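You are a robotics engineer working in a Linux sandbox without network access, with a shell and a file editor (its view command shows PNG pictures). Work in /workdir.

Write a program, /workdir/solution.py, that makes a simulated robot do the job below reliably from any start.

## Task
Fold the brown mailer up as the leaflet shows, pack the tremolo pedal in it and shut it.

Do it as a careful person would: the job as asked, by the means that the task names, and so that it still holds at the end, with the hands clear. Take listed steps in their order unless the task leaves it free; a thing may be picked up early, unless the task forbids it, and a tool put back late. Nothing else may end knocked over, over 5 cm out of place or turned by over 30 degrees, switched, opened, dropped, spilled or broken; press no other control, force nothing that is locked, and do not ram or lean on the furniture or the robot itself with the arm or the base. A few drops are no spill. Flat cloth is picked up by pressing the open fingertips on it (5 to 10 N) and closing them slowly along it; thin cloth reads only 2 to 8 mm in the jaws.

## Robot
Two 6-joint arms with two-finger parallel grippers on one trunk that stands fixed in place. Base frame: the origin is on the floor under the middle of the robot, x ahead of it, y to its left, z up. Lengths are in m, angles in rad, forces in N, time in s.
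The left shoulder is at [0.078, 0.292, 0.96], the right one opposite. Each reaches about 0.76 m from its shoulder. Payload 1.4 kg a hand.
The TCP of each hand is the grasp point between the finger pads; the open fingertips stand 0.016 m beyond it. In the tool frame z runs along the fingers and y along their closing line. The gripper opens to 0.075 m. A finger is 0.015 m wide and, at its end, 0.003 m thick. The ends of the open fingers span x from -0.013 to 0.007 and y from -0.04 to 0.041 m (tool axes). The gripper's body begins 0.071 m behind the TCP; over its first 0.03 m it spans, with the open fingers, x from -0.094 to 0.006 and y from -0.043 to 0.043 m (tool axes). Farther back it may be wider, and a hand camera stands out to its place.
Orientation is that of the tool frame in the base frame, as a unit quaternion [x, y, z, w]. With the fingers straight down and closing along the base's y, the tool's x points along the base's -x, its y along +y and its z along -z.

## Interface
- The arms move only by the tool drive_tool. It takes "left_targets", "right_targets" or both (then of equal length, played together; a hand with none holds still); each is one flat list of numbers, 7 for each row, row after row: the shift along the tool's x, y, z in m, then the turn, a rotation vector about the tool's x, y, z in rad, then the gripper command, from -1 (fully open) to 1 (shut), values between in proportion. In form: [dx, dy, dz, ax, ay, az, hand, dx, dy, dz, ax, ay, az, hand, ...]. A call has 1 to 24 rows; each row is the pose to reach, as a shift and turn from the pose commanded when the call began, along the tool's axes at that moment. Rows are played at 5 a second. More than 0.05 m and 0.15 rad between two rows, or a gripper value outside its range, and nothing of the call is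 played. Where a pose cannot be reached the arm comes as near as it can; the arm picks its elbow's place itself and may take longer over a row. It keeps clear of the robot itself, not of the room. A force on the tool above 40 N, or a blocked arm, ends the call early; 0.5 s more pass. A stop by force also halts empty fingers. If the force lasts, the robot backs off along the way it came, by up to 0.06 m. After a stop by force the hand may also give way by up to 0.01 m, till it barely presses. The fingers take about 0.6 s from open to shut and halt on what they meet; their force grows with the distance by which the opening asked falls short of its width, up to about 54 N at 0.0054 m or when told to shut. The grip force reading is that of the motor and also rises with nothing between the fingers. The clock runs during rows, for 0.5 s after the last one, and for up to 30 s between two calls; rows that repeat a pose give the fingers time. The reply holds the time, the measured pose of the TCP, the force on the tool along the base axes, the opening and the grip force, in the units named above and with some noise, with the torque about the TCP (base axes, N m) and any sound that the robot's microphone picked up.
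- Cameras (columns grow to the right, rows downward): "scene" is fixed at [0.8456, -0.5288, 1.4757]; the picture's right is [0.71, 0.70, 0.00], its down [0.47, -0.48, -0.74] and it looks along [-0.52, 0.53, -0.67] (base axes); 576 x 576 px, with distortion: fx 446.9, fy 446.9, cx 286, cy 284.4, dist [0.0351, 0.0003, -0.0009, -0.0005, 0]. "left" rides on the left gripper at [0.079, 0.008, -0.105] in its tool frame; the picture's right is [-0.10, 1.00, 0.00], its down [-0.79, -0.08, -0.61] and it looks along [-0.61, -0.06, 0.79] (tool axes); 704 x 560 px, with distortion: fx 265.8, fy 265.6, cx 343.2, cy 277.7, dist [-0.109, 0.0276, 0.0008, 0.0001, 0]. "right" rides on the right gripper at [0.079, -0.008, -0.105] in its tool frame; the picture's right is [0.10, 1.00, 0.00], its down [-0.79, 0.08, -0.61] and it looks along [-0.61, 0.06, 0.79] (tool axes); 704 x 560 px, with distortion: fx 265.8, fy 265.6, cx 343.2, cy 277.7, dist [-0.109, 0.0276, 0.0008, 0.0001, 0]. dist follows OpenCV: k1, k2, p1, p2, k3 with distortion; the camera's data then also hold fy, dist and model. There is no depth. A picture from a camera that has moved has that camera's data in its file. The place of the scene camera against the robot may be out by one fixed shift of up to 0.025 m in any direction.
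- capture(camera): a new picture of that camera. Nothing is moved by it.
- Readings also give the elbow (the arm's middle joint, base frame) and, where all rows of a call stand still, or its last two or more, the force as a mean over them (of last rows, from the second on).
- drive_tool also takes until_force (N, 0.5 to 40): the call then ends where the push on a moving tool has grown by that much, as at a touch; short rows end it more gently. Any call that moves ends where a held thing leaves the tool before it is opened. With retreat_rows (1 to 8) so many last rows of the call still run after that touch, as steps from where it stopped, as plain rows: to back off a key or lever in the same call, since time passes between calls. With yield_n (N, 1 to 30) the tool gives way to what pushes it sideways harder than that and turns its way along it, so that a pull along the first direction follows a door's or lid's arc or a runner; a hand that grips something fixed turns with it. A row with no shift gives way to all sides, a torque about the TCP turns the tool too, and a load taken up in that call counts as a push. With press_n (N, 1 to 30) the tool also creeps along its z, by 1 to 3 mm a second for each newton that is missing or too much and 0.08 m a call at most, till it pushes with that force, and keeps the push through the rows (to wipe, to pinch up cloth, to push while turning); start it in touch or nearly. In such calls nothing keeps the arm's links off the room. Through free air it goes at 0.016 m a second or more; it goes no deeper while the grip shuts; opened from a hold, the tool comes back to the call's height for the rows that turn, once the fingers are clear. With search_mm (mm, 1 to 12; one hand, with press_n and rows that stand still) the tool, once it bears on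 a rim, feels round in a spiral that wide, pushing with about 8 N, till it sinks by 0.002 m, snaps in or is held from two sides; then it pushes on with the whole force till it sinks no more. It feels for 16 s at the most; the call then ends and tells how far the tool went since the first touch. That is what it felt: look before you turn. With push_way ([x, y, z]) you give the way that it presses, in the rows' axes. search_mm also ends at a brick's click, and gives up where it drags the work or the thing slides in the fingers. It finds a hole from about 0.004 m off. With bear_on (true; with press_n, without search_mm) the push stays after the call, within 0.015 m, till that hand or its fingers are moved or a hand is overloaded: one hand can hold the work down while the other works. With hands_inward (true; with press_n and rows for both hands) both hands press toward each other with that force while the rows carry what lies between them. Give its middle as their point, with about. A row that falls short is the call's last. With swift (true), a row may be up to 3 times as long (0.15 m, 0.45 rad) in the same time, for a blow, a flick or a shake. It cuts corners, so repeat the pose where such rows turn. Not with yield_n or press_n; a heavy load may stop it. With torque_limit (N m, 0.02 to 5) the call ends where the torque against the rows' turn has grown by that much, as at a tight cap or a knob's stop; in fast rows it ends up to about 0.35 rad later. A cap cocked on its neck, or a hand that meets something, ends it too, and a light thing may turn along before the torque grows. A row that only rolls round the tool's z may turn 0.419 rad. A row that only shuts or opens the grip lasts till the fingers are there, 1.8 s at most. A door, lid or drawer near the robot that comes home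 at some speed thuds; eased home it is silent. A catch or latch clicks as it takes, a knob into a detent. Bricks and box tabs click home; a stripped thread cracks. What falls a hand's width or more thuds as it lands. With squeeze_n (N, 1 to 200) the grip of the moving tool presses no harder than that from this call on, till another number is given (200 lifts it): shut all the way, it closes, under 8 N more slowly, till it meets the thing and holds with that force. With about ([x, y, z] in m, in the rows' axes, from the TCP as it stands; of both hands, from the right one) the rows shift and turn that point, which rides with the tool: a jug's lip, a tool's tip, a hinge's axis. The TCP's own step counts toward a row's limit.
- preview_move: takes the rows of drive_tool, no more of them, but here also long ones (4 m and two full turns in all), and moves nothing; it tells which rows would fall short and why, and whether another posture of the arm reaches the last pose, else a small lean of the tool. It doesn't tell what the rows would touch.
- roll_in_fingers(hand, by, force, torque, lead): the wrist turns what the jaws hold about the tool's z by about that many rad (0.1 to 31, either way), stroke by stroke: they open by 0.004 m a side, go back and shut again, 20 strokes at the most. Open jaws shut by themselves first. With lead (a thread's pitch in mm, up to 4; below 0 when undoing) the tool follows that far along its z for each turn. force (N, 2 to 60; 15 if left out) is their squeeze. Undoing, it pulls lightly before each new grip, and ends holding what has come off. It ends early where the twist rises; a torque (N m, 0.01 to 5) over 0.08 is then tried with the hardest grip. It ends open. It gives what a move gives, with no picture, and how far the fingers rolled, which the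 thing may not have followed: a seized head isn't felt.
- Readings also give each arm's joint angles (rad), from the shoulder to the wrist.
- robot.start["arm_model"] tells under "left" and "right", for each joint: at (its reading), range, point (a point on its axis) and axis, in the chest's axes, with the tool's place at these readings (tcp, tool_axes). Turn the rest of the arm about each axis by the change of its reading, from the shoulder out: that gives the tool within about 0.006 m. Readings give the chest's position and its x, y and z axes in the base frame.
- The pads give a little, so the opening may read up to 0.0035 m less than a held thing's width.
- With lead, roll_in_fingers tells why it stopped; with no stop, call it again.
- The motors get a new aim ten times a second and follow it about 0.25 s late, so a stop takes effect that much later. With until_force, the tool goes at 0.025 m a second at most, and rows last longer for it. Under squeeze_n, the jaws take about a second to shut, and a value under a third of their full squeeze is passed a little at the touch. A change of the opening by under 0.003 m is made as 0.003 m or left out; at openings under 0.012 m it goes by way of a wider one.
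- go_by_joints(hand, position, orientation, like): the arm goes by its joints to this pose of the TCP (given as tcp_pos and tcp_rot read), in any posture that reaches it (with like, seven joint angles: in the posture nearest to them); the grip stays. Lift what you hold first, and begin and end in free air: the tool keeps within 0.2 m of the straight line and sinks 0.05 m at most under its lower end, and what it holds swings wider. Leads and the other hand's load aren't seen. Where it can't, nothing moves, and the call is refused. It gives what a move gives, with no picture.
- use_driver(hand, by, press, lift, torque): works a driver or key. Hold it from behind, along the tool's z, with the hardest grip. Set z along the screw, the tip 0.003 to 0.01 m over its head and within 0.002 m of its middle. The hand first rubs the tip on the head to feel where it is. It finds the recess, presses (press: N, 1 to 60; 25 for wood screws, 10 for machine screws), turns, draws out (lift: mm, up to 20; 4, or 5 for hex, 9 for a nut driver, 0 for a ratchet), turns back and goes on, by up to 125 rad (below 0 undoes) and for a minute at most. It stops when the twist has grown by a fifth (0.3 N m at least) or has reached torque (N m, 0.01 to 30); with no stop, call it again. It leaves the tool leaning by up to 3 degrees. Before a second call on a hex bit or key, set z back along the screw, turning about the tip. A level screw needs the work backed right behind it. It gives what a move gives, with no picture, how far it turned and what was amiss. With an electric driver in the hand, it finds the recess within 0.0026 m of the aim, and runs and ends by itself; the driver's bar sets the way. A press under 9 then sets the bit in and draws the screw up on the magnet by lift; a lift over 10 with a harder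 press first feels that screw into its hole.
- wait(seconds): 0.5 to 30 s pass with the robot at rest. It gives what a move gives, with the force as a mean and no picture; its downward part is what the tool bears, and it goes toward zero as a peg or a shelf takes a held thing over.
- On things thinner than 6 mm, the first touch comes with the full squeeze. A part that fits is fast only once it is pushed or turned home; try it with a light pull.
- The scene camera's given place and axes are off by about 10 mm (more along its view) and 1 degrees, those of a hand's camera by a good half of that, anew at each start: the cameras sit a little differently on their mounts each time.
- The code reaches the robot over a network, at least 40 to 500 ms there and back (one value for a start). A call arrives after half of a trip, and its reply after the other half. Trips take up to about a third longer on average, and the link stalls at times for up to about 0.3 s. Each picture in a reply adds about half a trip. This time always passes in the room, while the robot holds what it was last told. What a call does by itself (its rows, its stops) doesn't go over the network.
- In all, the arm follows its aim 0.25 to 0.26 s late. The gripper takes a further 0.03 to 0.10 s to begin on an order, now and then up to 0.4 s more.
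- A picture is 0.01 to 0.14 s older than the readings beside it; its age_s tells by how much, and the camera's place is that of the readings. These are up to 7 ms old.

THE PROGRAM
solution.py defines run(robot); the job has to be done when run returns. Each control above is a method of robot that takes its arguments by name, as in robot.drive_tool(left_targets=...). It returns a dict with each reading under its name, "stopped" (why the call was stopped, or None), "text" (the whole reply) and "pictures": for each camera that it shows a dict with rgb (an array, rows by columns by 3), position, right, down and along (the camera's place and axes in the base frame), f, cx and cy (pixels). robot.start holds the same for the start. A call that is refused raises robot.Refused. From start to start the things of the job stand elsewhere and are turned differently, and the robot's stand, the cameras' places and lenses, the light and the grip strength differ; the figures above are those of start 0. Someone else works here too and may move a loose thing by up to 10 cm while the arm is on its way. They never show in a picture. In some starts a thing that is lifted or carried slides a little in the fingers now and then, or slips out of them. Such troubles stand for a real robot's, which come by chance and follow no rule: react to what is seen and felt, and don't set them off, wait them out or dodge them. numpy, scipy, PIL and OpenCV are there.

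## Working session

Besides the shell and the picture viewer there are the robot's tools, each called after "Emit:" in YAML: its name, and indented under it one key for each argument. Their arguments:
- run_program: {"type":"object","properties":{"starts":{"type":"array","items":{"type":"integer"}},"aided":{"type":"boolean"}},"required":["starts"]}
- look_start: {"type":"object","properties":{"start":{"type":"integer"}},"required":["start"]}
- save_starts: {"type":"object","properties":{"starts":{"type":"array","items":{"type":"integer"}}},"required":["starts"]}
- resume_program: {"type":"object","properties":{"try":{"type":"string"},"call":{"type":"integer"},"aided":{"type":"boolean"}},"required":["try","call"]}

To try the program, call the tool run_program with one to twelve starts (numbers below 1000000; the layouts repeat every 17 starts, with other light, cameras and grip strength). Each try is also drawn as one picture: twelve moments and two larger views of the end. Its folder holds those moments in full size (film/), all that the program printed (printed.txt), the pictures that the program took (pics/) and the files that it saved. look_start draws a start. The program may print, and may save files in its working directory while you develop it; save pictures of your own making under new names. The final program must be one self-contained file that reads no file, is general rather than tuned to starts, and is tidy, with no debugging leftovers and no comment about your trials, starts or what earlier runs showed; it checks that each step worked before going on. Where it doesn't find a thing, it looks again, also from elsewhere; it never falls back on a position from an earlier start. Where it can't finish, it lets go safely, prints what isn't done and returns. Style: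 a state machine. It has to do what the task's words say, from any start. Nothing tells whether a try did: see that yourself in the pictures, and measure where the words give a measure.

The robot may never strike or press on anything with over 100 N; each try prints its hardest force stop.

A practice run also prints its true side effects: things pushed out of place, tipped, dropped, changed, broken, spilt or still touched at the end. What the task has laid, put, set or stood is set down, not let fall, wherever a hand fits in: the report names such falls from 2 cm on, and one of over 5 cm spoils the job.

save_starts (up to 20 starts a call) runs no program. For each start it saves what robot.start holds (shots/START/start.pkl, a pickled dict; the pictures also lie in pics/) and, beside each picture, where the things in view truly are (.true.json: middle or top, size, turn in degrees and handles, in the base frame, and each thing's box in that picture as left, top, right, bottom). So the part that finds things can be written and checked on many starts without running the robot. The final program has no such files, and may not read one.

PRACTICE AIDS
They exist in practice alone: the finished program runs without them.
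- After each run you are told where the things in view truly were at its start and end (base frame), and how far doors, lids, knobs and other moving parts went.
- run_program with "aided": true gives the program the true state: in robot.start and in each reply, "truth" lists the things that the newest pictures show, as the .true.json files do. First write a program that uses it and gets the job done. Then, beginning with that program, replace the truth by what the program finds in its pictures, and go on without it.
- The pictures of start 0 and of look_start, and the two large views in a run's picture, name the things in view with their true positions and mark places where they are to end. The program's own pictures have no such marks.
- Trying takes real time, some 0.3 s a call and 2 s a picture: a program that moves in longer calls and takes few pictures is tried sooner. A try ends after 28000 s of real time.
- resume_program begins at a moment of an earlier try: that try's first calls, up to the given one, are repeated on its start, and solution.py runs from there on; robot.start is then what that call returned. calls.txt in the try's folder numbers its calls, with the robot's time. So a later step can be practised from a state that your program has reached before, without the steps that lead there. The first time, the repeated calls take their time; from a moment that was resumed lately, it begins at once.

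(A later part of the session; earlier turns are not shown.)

View /workdir/runs/103_start143/film.png

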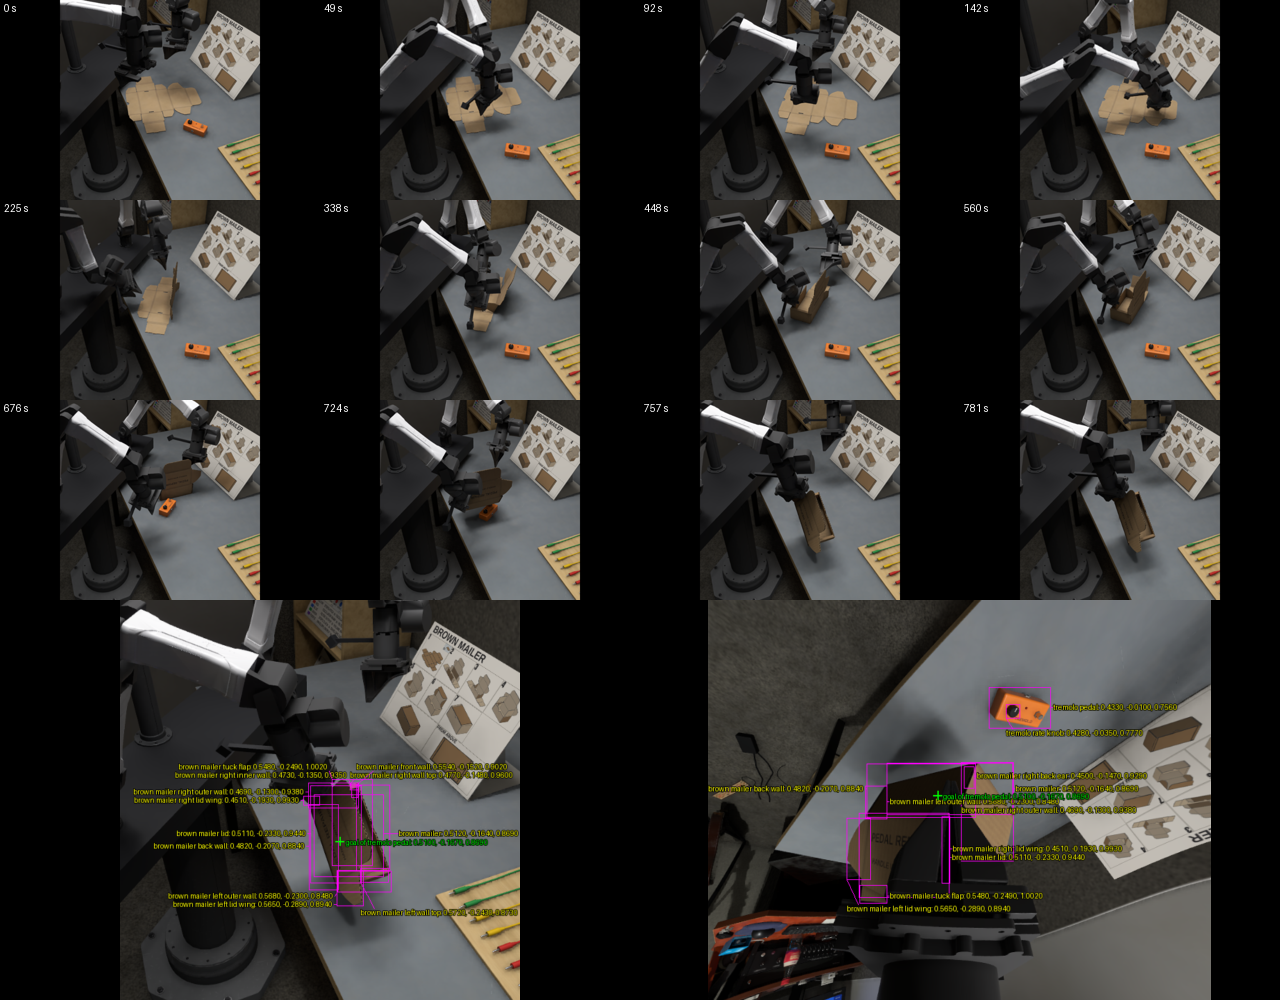

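```bash
cd /workdir; cat > /tmp/mont2.py <<'E'
import glob, os, numpy as np, cv2
def tile(f,label,size=(256,204)):
    im=cv2.resize(cv2.imread(f),size,interpolation=cv2.INTER_AREA)
    cv2.putText(im,label,(4,16),0,0.5,(0,255,255),2); return im
L=lambda s:sorted(glob.glob(f'runs/103_start{s}/pics/*.png'), key=lambda f:int(os.path.basename(f).split('_')[0]))
a=[];b=[]
for s in [142,144,145,163,147]:
    fs=L(s); a.append(tile(fs[-11],f"{s} {os.path.basename(fs[-11])}")); b.append(tile(fs[-2],f"{s} {os.path.basename(fs[-2])}"))
cv2.imwrite('tmp/ok_103.png',np.vstack([np.hstack(a),np.hstack(b)]))
fs=L(143); print([os.path.basename(f)[:-4] for f in fs[-60:]])
t=[tile(f,os.path.basename(f)) for f in fs[-50:][:30]]
cv2.imwrite('tmp/f143.png',np.vstack([np.hstack(t[i:i+5]) for i in range(0,30,5)]))
E
python /tmp/mont2.py; grep -v "drive_tool$\|capture$" runs/103_start143/calls.txt; sed -n '/    def pedal_in_box/,/^def slant/p' solution.py | head -40; sed -n '/    def lower_pedal/,/^def on_wall/p' solution.py
```

```text
['226_scene', '229_right', '230_scene', '237_left', '238_right', '242_left', '243_scene', '246_left', '247_scene', '259_left', '260_scene', '275_left', '276_right', '280_left', '281_scene', '292_left', '293_scene', '314_left', '315_right', '317_right', '320_right', '322_right', '334_left', '335_right', '337_right', '340_right', '342_right', '353_right', '355_left', '356_right', '357_scene', '361_left', '362_scene', '373_left', '374_right', '375_scene', '377_left', '378_right', '379_scene', '381_left', '382_right', '383_scene', '390_left', '391_right', '392_scene', '394_left', '395_right', '396_scene', '398_left', '399_right', '400_scene', '407_left', '408_right', '409_scene', '411_left', '412_right', '413_scene', '415_left', '416_right', '417_scene']
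109 204.8 s wait
135 284.8 s wait
201 428.8 s go_by_joints
202 429.6 s go_by_joints
275 600.0 s go_by_joints
276 600.8 s go_by_joints
331 713.0 s go_by_joints
332 713.8 s go_by_joints
    def pedal_in_box(self):
        """Look into the box with the right hand's camera."""
        self.box, self.side = state_pose(self.mailer), RIGHT
        self.move([Way([-15, -75, 135], tilt(20, 0, 90))], settle=1)
        picture = self.picture(self.work)
        top = [(u, v, 35) for u in range(-36, 37, 4) for v in range(-70, 71, 4)]
        seen = np.mean(picture.sample(PEDAL, picture.project(apply(self.box, top))) > 0.9)
        self.move([Way([-20, -170, 120], tilt(32, 0, 90))], settle=1)
        return seen > 0.14

    def lid_ajar(self):
        """Whether card shows just above the shut box. Both hands must see it: brown things may stand behind it."""
        self.take_view((-10, -155, 80), tilt(52))
        self.call("wait", seconds=4)
        rims = [MAILER.rim({**self.mailer, "lid": angle, "tuck": 90})[:1] for angle in (90, 82)]
        seen = []
        for picture in map(self.picture, self.arms.values()):
            shut, ajar = (MAILER.cover(picture, rim) for rim in rims)
            seen.append(picture.likeness(MAILER)[ajar > cv2.dilate(shut, np.ones((5, 5), np.uint8))].sum())
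        return min(seen) > 0


# ---------------------------------------------------------------- moving the pedal and the flat blank

GRIP = np.array([0, 0, 19])     # of the fingertips, in the pedal's frame
PACKING_LEANS = (32, 40, 22, 12)


def slant(R):
    def lower_pedal(self):
        """Carry the held pedal over the side wall and set it on the box's floor, with the wrist leant clear of the lid."""
        self.box, R, floor = state_pose(self.mailer), tilt(self.taken_from[1], -6, 90), np.array([2, 0, 22])
        self.carry([Way([-6, -190, 42], R)], step=18)
        self.carry([Way([-6, -150, 105]), Way([-6, 0, 105])], step=18)
        self.carry([Way([-2, 0, 60]), Way(floor, force=[0, 0, -1])], step=8, settle=1)
        self.taken_from, self.pedal = None, pose_state(self.box)
        self.move([Way(width=51, force=[0, 0, 0]), Way(), Way(), Way(floor + 80 * slant(R))], step=10)

    def fold_wing(self):
        """Push a wing round from behind, so far that it springs back to a right angle. The lid gives a little."""
        def behind(angle, R=None, push=3.5, radius=40, give=0):
            a = np.radians(angle)
            normal = np.array([np.cos(a), -np.sin(a), 0])
            return Way([WALL_U - give - radius * np.sin(a), -WING_V - radius * np.cos(a), 109] + 4 * normal,
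                       R, None, -push * normal)

        self.move([Way([20, -175, 125], tilt(62, 0, 90, -5), 0), Way([68, -150, 115]), behind(-30, push=0, radius=38)])
        self.move([behind(0, push=0, radius=38), behind(30, radius=38, give=5), behind(60, give=4),
                   behind(90, tilt(64, 0, 100, -20)), behind(120), behind(135, tilt(66, 0, 115, -34), radius=38)], step=8)
        followed = self.work.follows()
        self.move([behind(160, radius=36), behind(190, push=4, radius=36), *[Way()] * 4, behind(140, push=0),
                   behind(105, push=0), behind(75, push=0), Way([-15, -135, 120], tilt(45, 0, 70, -15)),
                   Way([-22, -110, 118], tilt(10))], step=12)
        return followed

    def pinch_tuck(self, lid, slope):
        self.move([*(on_tuck(lid, slope, 40 + slope / 4, 72 - slope / 3, v) for v in (-120, -75)), on_tuck(lid, slope)], step=15)
        self.move([Way(width=0), Way(), Way(), Way()])
        require(1 < self.work.opening < 6, "the tuck flap was missed")

    def release_tuck(self):
        require(self.work.opening > 1, "the tuck flap slipped out")
        self.move([on_tuck(0, 45), Way(width=30), on_tuck(0, 42, radius=72, v=-60)], step=10)

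    def bend_tuck(self):
        """Start the tuck flap's crease."""
        self.pinch_tuck(0, 0)
        self.move([on_tuck(0, 25), on_tuck(-3.2, 50), on_tuck(-11.6, 72)], step=8)
        self.release_tuck()

    def raise_lid(self):
        """By its tuck flap, bend a lid that has stayed part way down back so far that it springs to upright."""
        lid, slope = self.mailer["lid"], self.mailer["lid"] + self.mailer["tuck"]
        self.pinch_tuck(lid, slope)
        self.move([on_tuck(lid / 2, slope / 2 + 20), on_tuck(0, 35), on_tuck(-27, 4), Way(), Way(), on_tuck(0, 30)], step=8)
        self.release_tuck()
        self.move([Way([-22, -130, 190]), Way([-22, -110, 118], tilt(10))])

    def fold_tuck(self):
        """Fold the tuck flap down, and keep it so with the fingers astride the lid's edge."""
        corner = np.array([WALL_U, -22, LID_END - WALL_U + CARD / 2])

        def on_edge(angle, push):
            a = np.radians(angle)
            return Way(corner + [18 - 52 * np.sin(a), 0, 1 + 52 * np.cos(a)], ry(-70) @ tilt(36, 0, 90), 20,
                       [0, 0, -push], finger=1)

        def on_face(angle, lean, width):
            a = np.radians(angle)
            out, normal = np.array([-np.sin(a), 0, np.cos(a)]), np.array([np.cos(a), 0, np.sin(a)])
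            return Way(corner + 38 * out + 3 * normal, ry(-lean) @ tilt(30, 0, 90), width, -5 * normal, finger=1)

        if self.where(self.work)[1] < -90:
            self.move([on_tuck(0, 42, 30, 72, -120)])
        self.move([Way(corner + [-25, -15, 65], ry(-60) @ tilt(36, 0, 90), 20, finger=1), on_edge(25, 0), on_edge(40, 0)], step=15)
        self.move([on_edge(55, 2), on_edge(70, 4), on_edge(85, 4.5), on_face(100, 55, 30), on_face(112, 30, 45),
                   on_face(120, 5, 46), straddle(0, 0, 126, 0, 5)], step=8)

    def brace_front(self):
        """Set the closed fingers against the outside of the front wall, so that the box cannot slide forward."""
        self.release_front()
        self.move(hold=[Way([-60, 45, 82], tilt(-52, 0, -50, 35), 0), Way([-61, 20, 68], tilt(-59, 0, -13, 63)),
                        Way([-60, 0, 40])])
        self.move(hold=[Way([-56, -6, 28]), Way([-49, -6, 27], force=[1.5, 0, 0])], step=8)

    def close_lid(self):
        """Swing the lid down with the tuck held in, and press it home."""
        self.brace_front()
        try:
            for ways in ([straddle(3, 0, 126, 1, 3), straddle(20, 12, 125, 3, 3), straddle(40, 22, 122, 3.5, 3)],
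                         [straddle(56, 32, 117, 3.5, 2), straddle(66, 26, 110, 4, 1)],
                         [straddle(73, 0, None, 4, 0), straddle(82, -8, None, 4, 0), straddle(90, -8, None, 8, 0)]):
                self.move(ways, step=8)
                require(self.work.follows(), "the lid does not follow")
            self.move([straddle(90, -8, None, 14, 0)], step=8, settle=15)
            self.move([Way(force=[0, 0, 0])])
        finally:
            T = self.to_box(self.work.row.goal)
            self.move([Way(width=60, force=[0, 0, 0]), Way(T[:3, 3] - 70 * T[:3, 2])], step=15)
            self.move(hold=[Way([-60, 0, 34], force=[0, 0, 0]), Way([-62, 110, 95], tilt(-45, 0, -10, 45))])

    def press_lid(self):
        """Press a nearly shut lid down at its front edge, and keep it so while its crease sets."""
        self.move([Way([-32, -120, 115], tilt(20, 0, 90), 0), Way([-32, 0, 115])])
        self.move([Way([-32, 0, HEIGHT + CARD], force=[0, 0, -2]), Way(force=[0, 0, -12])], step=8)
        self.call("wait", seconds=15)
        self.move([Way(force=[0, 0, 0]), Way([-32, -20, 115])], step=15)


# ---------------------------------------------------------------- the state machine

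class Job(Folding):
    """One method for each state. It does its step, checks the outcome, and raises Hitch if that is wrong."""

    def survey(self):
        self.calibrate(VIEWS[0:1] + VIEWS[3:6:2] + VIEWS[8:], 3)

    def full_survey(self):
        self.calibrate(VIEWS, 3)

    def clear_pedal(self):
        picture = self.find_pedal()
        if in_the_way(self.pedal):
            self.take_pedal()
            self.park_pedal(picture)
            self.find_pedal()
            require(not in_the_way(self.pedal), "the pedal still lies in the way")

    def place_blank(self):
        self.look()
        for slides in range(11):
            if near(self.box, FLAT_PLACE, 6 + slides, 2 + 0.3 * slides):
                return
            self.slide_blank()
            self.rest()
            self.look()
        raise Hitch("the blank would not slide into place")

    def measure(self):
        self.calibrate(VIEWS, 6)
        require(near(self.box, FLAT_PLACE, 20, 6), "the blank is not in its place")

    def open_way(self):
        wing = "wing", self.side
        if self.mailer["back"] < 15:
            require(near(self.box, FLAT_PLACE, 20, 6), "the blank is not in its place")
        if self.mailer[wing] < 15 and self.mailer["back"] < 15:
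            self.expected = {wing: 27}
            self.lift_wing()
            self.look()
            require(self.mailer[wing] > 15, "the wing did not come up")

    def back_wall(self):
        if self.mailer["back"] < 22:
            self.expected = {"back": 32, ("wing", self.side): 28}
            self.start_back()
            self.look()
            require(self.mailer["back"] >= 22, "the lid did not come up")
        for _ in range(3):
            if self.mailer["back"] < 68:
                self.expected = {"back": 88, ("back ear", LEFT): -15, ("back ear", RIGHT): -15}
                self.raise_back()
                self.look()
        self.move(hold=[Way(force=[0, 0, 0]), Way([-30, 110, 60])])
        self.rest()
        self.look()
        require(self.mailer["back"] >= 62, "the back wall did not stay up")

    def start_front_wall(self):
        if self.mailer["front"] < 17:
            self.expected = {"front": 54, "back": min(self.mailer["back"], 74)}
            self.lift_front()
            self.rest()
            self.look()
            require(self.mailer["front"] >= 17, "the front wall did not come up")

    def front_wall(self):
        if self.mailer["front"] < 74:
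            self.expected = {"front": 85, ("front ear", LEFT): -12, ("front ear", RIGHT): -12}
            self.raise_front()
            self.take_view((-30, -160, 110), tilt(40, 0, 90))
            self.look()
            require(self.mailer["front"] >= 74, "the front wall did not stay up")

    def ears(self):
        self.hold_front()
        if self.mailer["wing", self.side] > 12:
            self.expected = {("wing", self.side): -4}
            self.flatten_wing()
            self.look()
        ears = dict.fromkeys((("front ear", self.side), ("back ear", self.side)), 91)
        self.expected = {**ears, "back": self.mailer["back"] - 8 * (not self.locked)}
        self.fold_ear(-1)
        self.fold_ear(1)
        self.set_ears()
        self.look()
        require(min(self.mailer[ear] for ear in ears) > 10, "an ear still sticks out")
        self.mailer.update(ears)

    def side_up(self):
        outer, top, inner = ((key, self.side) for key in ("outer", "top", "inner"))
        if self.mailer[outer] + self.mailer[top] < 30:
            self.hold_front(22)
            self.expected = {outer: 35, top: 36, inner: 18}
            self.raise_side()
            self.look()
            require(self.mailer[outer] + self.mailer[top] >= 30, "the side did not come up")

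    def side_locked(self):
        outer, top, inner = ((key, self.side) for key in ("outer", "top", "inner"))
        self.hold_front()
        stands = self.mailer[outer] > 80 and self.mailer[top] + self.mailer[inner] > 160
        if self.mailer["back"] < 84 and not stands:
            self.expected = {"back": 88}
            self.square_back()
            self.look()
        self.expected, self.clicked = {outer: 90, top: 85, inner: 95}, False
        if stands:
            self.move([Way([-20, -150, 110], tilt(0, -32), 30), Way([-20, -80, 85]), Way([-3, -80, 30])], step=15)
        else:
            self.roll_side()
        self.seat_side()
        require(self.clicked or stands, "the side did not click home")
        locked = {**self.expected, "front": 90, "back": 89, ("front ear", self.side): 90, ("back ear", self.side): 90}
        self.mailer.update(locked)
        self.locked.update(locked)
        self.expected = {}

    def change_hands(self):
        self.look()
        self.hold_front()
        self.release_front()
        self.move([Way([-20, -170, 115], tilt(38, 0, 90))], [Way([-30, 165, 110])], settle=1)
        self.reset_commands()
        self.look()

    def free_box(self):
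        self.release_front()
        self.rest()
        self.look()

    def pack_pedal(self):
        if not self.pedal_in_box():
            picture = self.find_pedal()
            if not self.take_pedal():
                self.park_pedal(picture)
                require(self.take_pedal(), "the pedal cannot be taken in a way that suits the box")
            self.lower_pedal()
            require(self.pedal_in_box(), "the pedal is not in the box")
        self.packed = True
        self.look()

    def wing(self):
        self.hold_front()
        self.expected = {("wing", self.side): 90}
        followed = self.fold_wing()
        self.look()
        require(followed and self.mailer["wing", self.side] > 70, "the wing did not stay in")

    def place_box(self):
        if not self.lid_down():
            self.hold_front(place=LID_PLACE, distance=7, turn=4)

    def lid_up(self):
        if self.mailer["lid"] > 7 and not self.lid_down():
            self.hold_side()
            self.expected = {"lid": 0, "tuck": 50}
            self.raise_lid()
            self.let_go(40)
            self.look()
            require(self.mailer["lid"] < 12, "the lid does not stay up")

    def tuck(self):
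        if self.mailer["tuck"] < 25:
            self.expected = {"tuck": 40}
            self.bend_tuck()
            self.mailer["tuck"] = 40

    def lid(self):
        if self.lid_down():
            self.expected = {"lid": 90, "tuck": 90}
            self.press_lid()
        else:
            self.expected = {"lid": 90, "tuck": 90}
            self.fold_tuck()
            self.close_lid()
        self.rest()
        self.look()
        require(self.lid_down() and not self.lid_ajar(), "the lid did not stay shut")
        self.rest()

    def lid_down(self):
        """Whether the lid is most of the way down, with its tuck flap inside the front wall."""
        return self.mailer["lid"] > 62 and self.mailer["lid"] + self.mailer["tuck"] > 157

    def withdraw(self):
        """Set down what is held, and draw both hands out of the mailer."""
        held, self.taken_from = self.taken_from, None
        if held and self.arms[RIGHT].opening > 38:
            self.side = RIGHT
            self.put_pedal(*held)
        self.box = self.station()
        for self.side in sorted((LEFT, RIGHT), key=lambda side: self.arms[side].row.force[2], reverse=True):
            for along_fingers in (True, False):
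                with suppress(Hitch):
                    self.draw_out(along_fingers)
                    break
        self.rest()

    def draw_out(self, along_fingers):
        """Let go with the working hand, back it off along its fingers or else upward, and take it to the side."""
        T = self.to_box(self.work.row.goal)
        way = -T[:3, 2] if along_fingers else np.array([0, -0.4, 1])
        u, v, z = T[:3, 3] + np.clip(90 - T[2, 3], 0, 60) * way
        self.move([Way(force=[0, 0, 0])], squeeze_n=200)
        width = max(self.work.row.width, (self.work.opening + 19) * (1 < self.work.opening < 36))
        aside = [np.clip(u, -60 if along_fingers else 0, 100), min(v, -175), max(z, 115)]
        self.move([Way(width=width), Way(), Way([u, v, z]), Way(aside, None if along_fingers else tilt(12))], step=15)

    def recover(self):
        """Get the hands clear and see how the mailer stands; tells whether that worked."""
        for _ in range(3):
            with suppress(Hitch, self.robot.Refused):
                self.withdraw()
                if self.calibrated:
                    self.look_around()
                return True
        return False


# Each state: the side that works in it, its method, the state that follows it, and the one after a hitch.
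STATES = {
    "survey": (RIGHT, "survey", "clear pedal", "full survey"),
    "full survey": (RIGHT, "full_survey", "clear pedal", "full survey"),
    "clear pedal": (RIGHT, "clear_pedal", "place blank", "clear pedal"),
    "place blank": (RIGHT, "place_blank", "measure", "place blank"),
    "measure": (RIGHT, "measure", "open way", "place blank"),
    "open way": (LEFT, "open_way", "back wall", "place blank"),
    "back wall": (LEFT, "back_wall", "start front wall", "open way"),
    "start front wall": (RIGHT, "start_front_wall", "front wall", "start front wall"),
    "front wall": (RIGHT, "front_wall", "right ears", "start front wall"),
    "right ears": (RIGHT, "ears", "right side up", "right ears"),
    "right side up": (RIGHT, "side_up", "right side locked", "right side up"),
    "right side locked": (RIGHT, "side_locked", "change hands", "right side up"),
    "change hands": (RIGHT, "change_hands", "left ears", "change hands"),
    "left ears": (LEFT, "ears", "left side up", "left ears"),
    "left side up": (LEFT, "side_up", "left side locked", "left side up"),
    "left side locked": (LEFT, "side_locked", "free box", "left side up"),
    "free box": (LEFT, "free_box", "pack pedal", "free box"),
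    "pack pedal": (RIGHT, "pack_pedal", "left wing", "pack pedal"),
    "left wing": (LEFT, "wing", "free box again", "left wing"),
    "free box again": (LEFT, "free_box", "right wing", "free box again"),
    "right wing": (RIGHT, "wing", "place box", "right wing"),
    "lid up": (RIGHT, "lid_up", "place box", "lid up"),
    "place box": (RIGHT, "place_box", "tuck", "place box"),
    "tuck": (RIGHT, "tuck", "lid", "place box"),
    "lid": (RIGHT, "lid", None, "lid up"),
}
TRIES = 5


def steps_from(state):
    return [state, *steps_from(STATES[state][2])] if state else []


def run(robot):
    job, state, hitches = Job(robot), "survey", Counter()
    while state:
        job.side, method, following, again = STATES[state]
        job.failures = hitches[state]
        try:
            getattr(job, method)()
            state = following
        except (Hitch, robot.Refused) as hitch:
            print(f"{state}: {hitch}")
            hitches[state] += 1
            if not job.recover() or hitches[state] == TRIES:
                print("Not done:", ", ".join(steps_from(state)))
                return
            state = again
    print("The mailer is folded, packed and shut.")
```

View /workdir/tmp/ok_103.png

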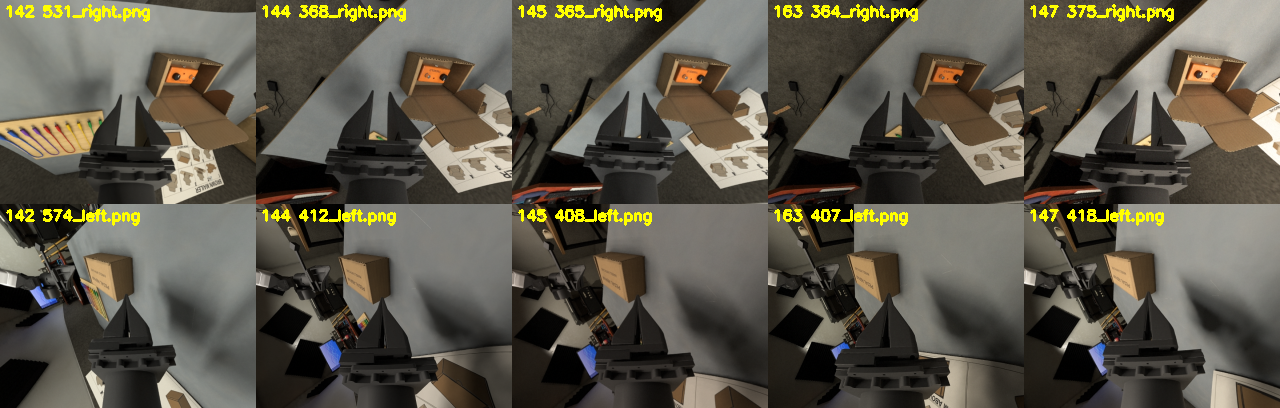

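View /workdir/tmp/f143.png

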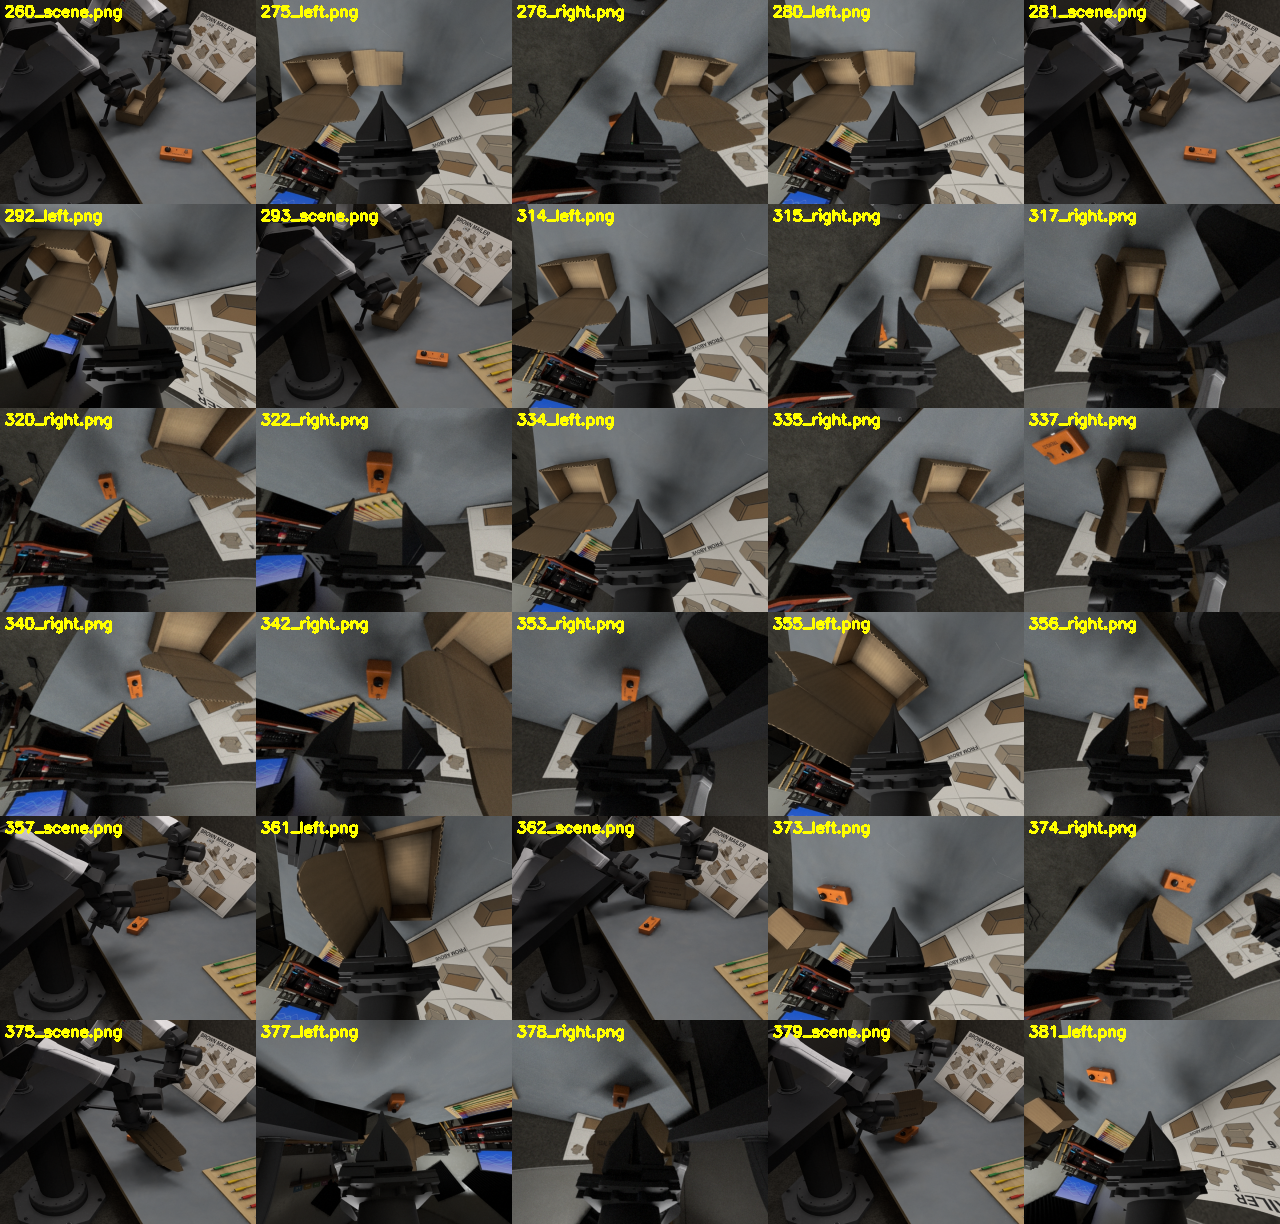

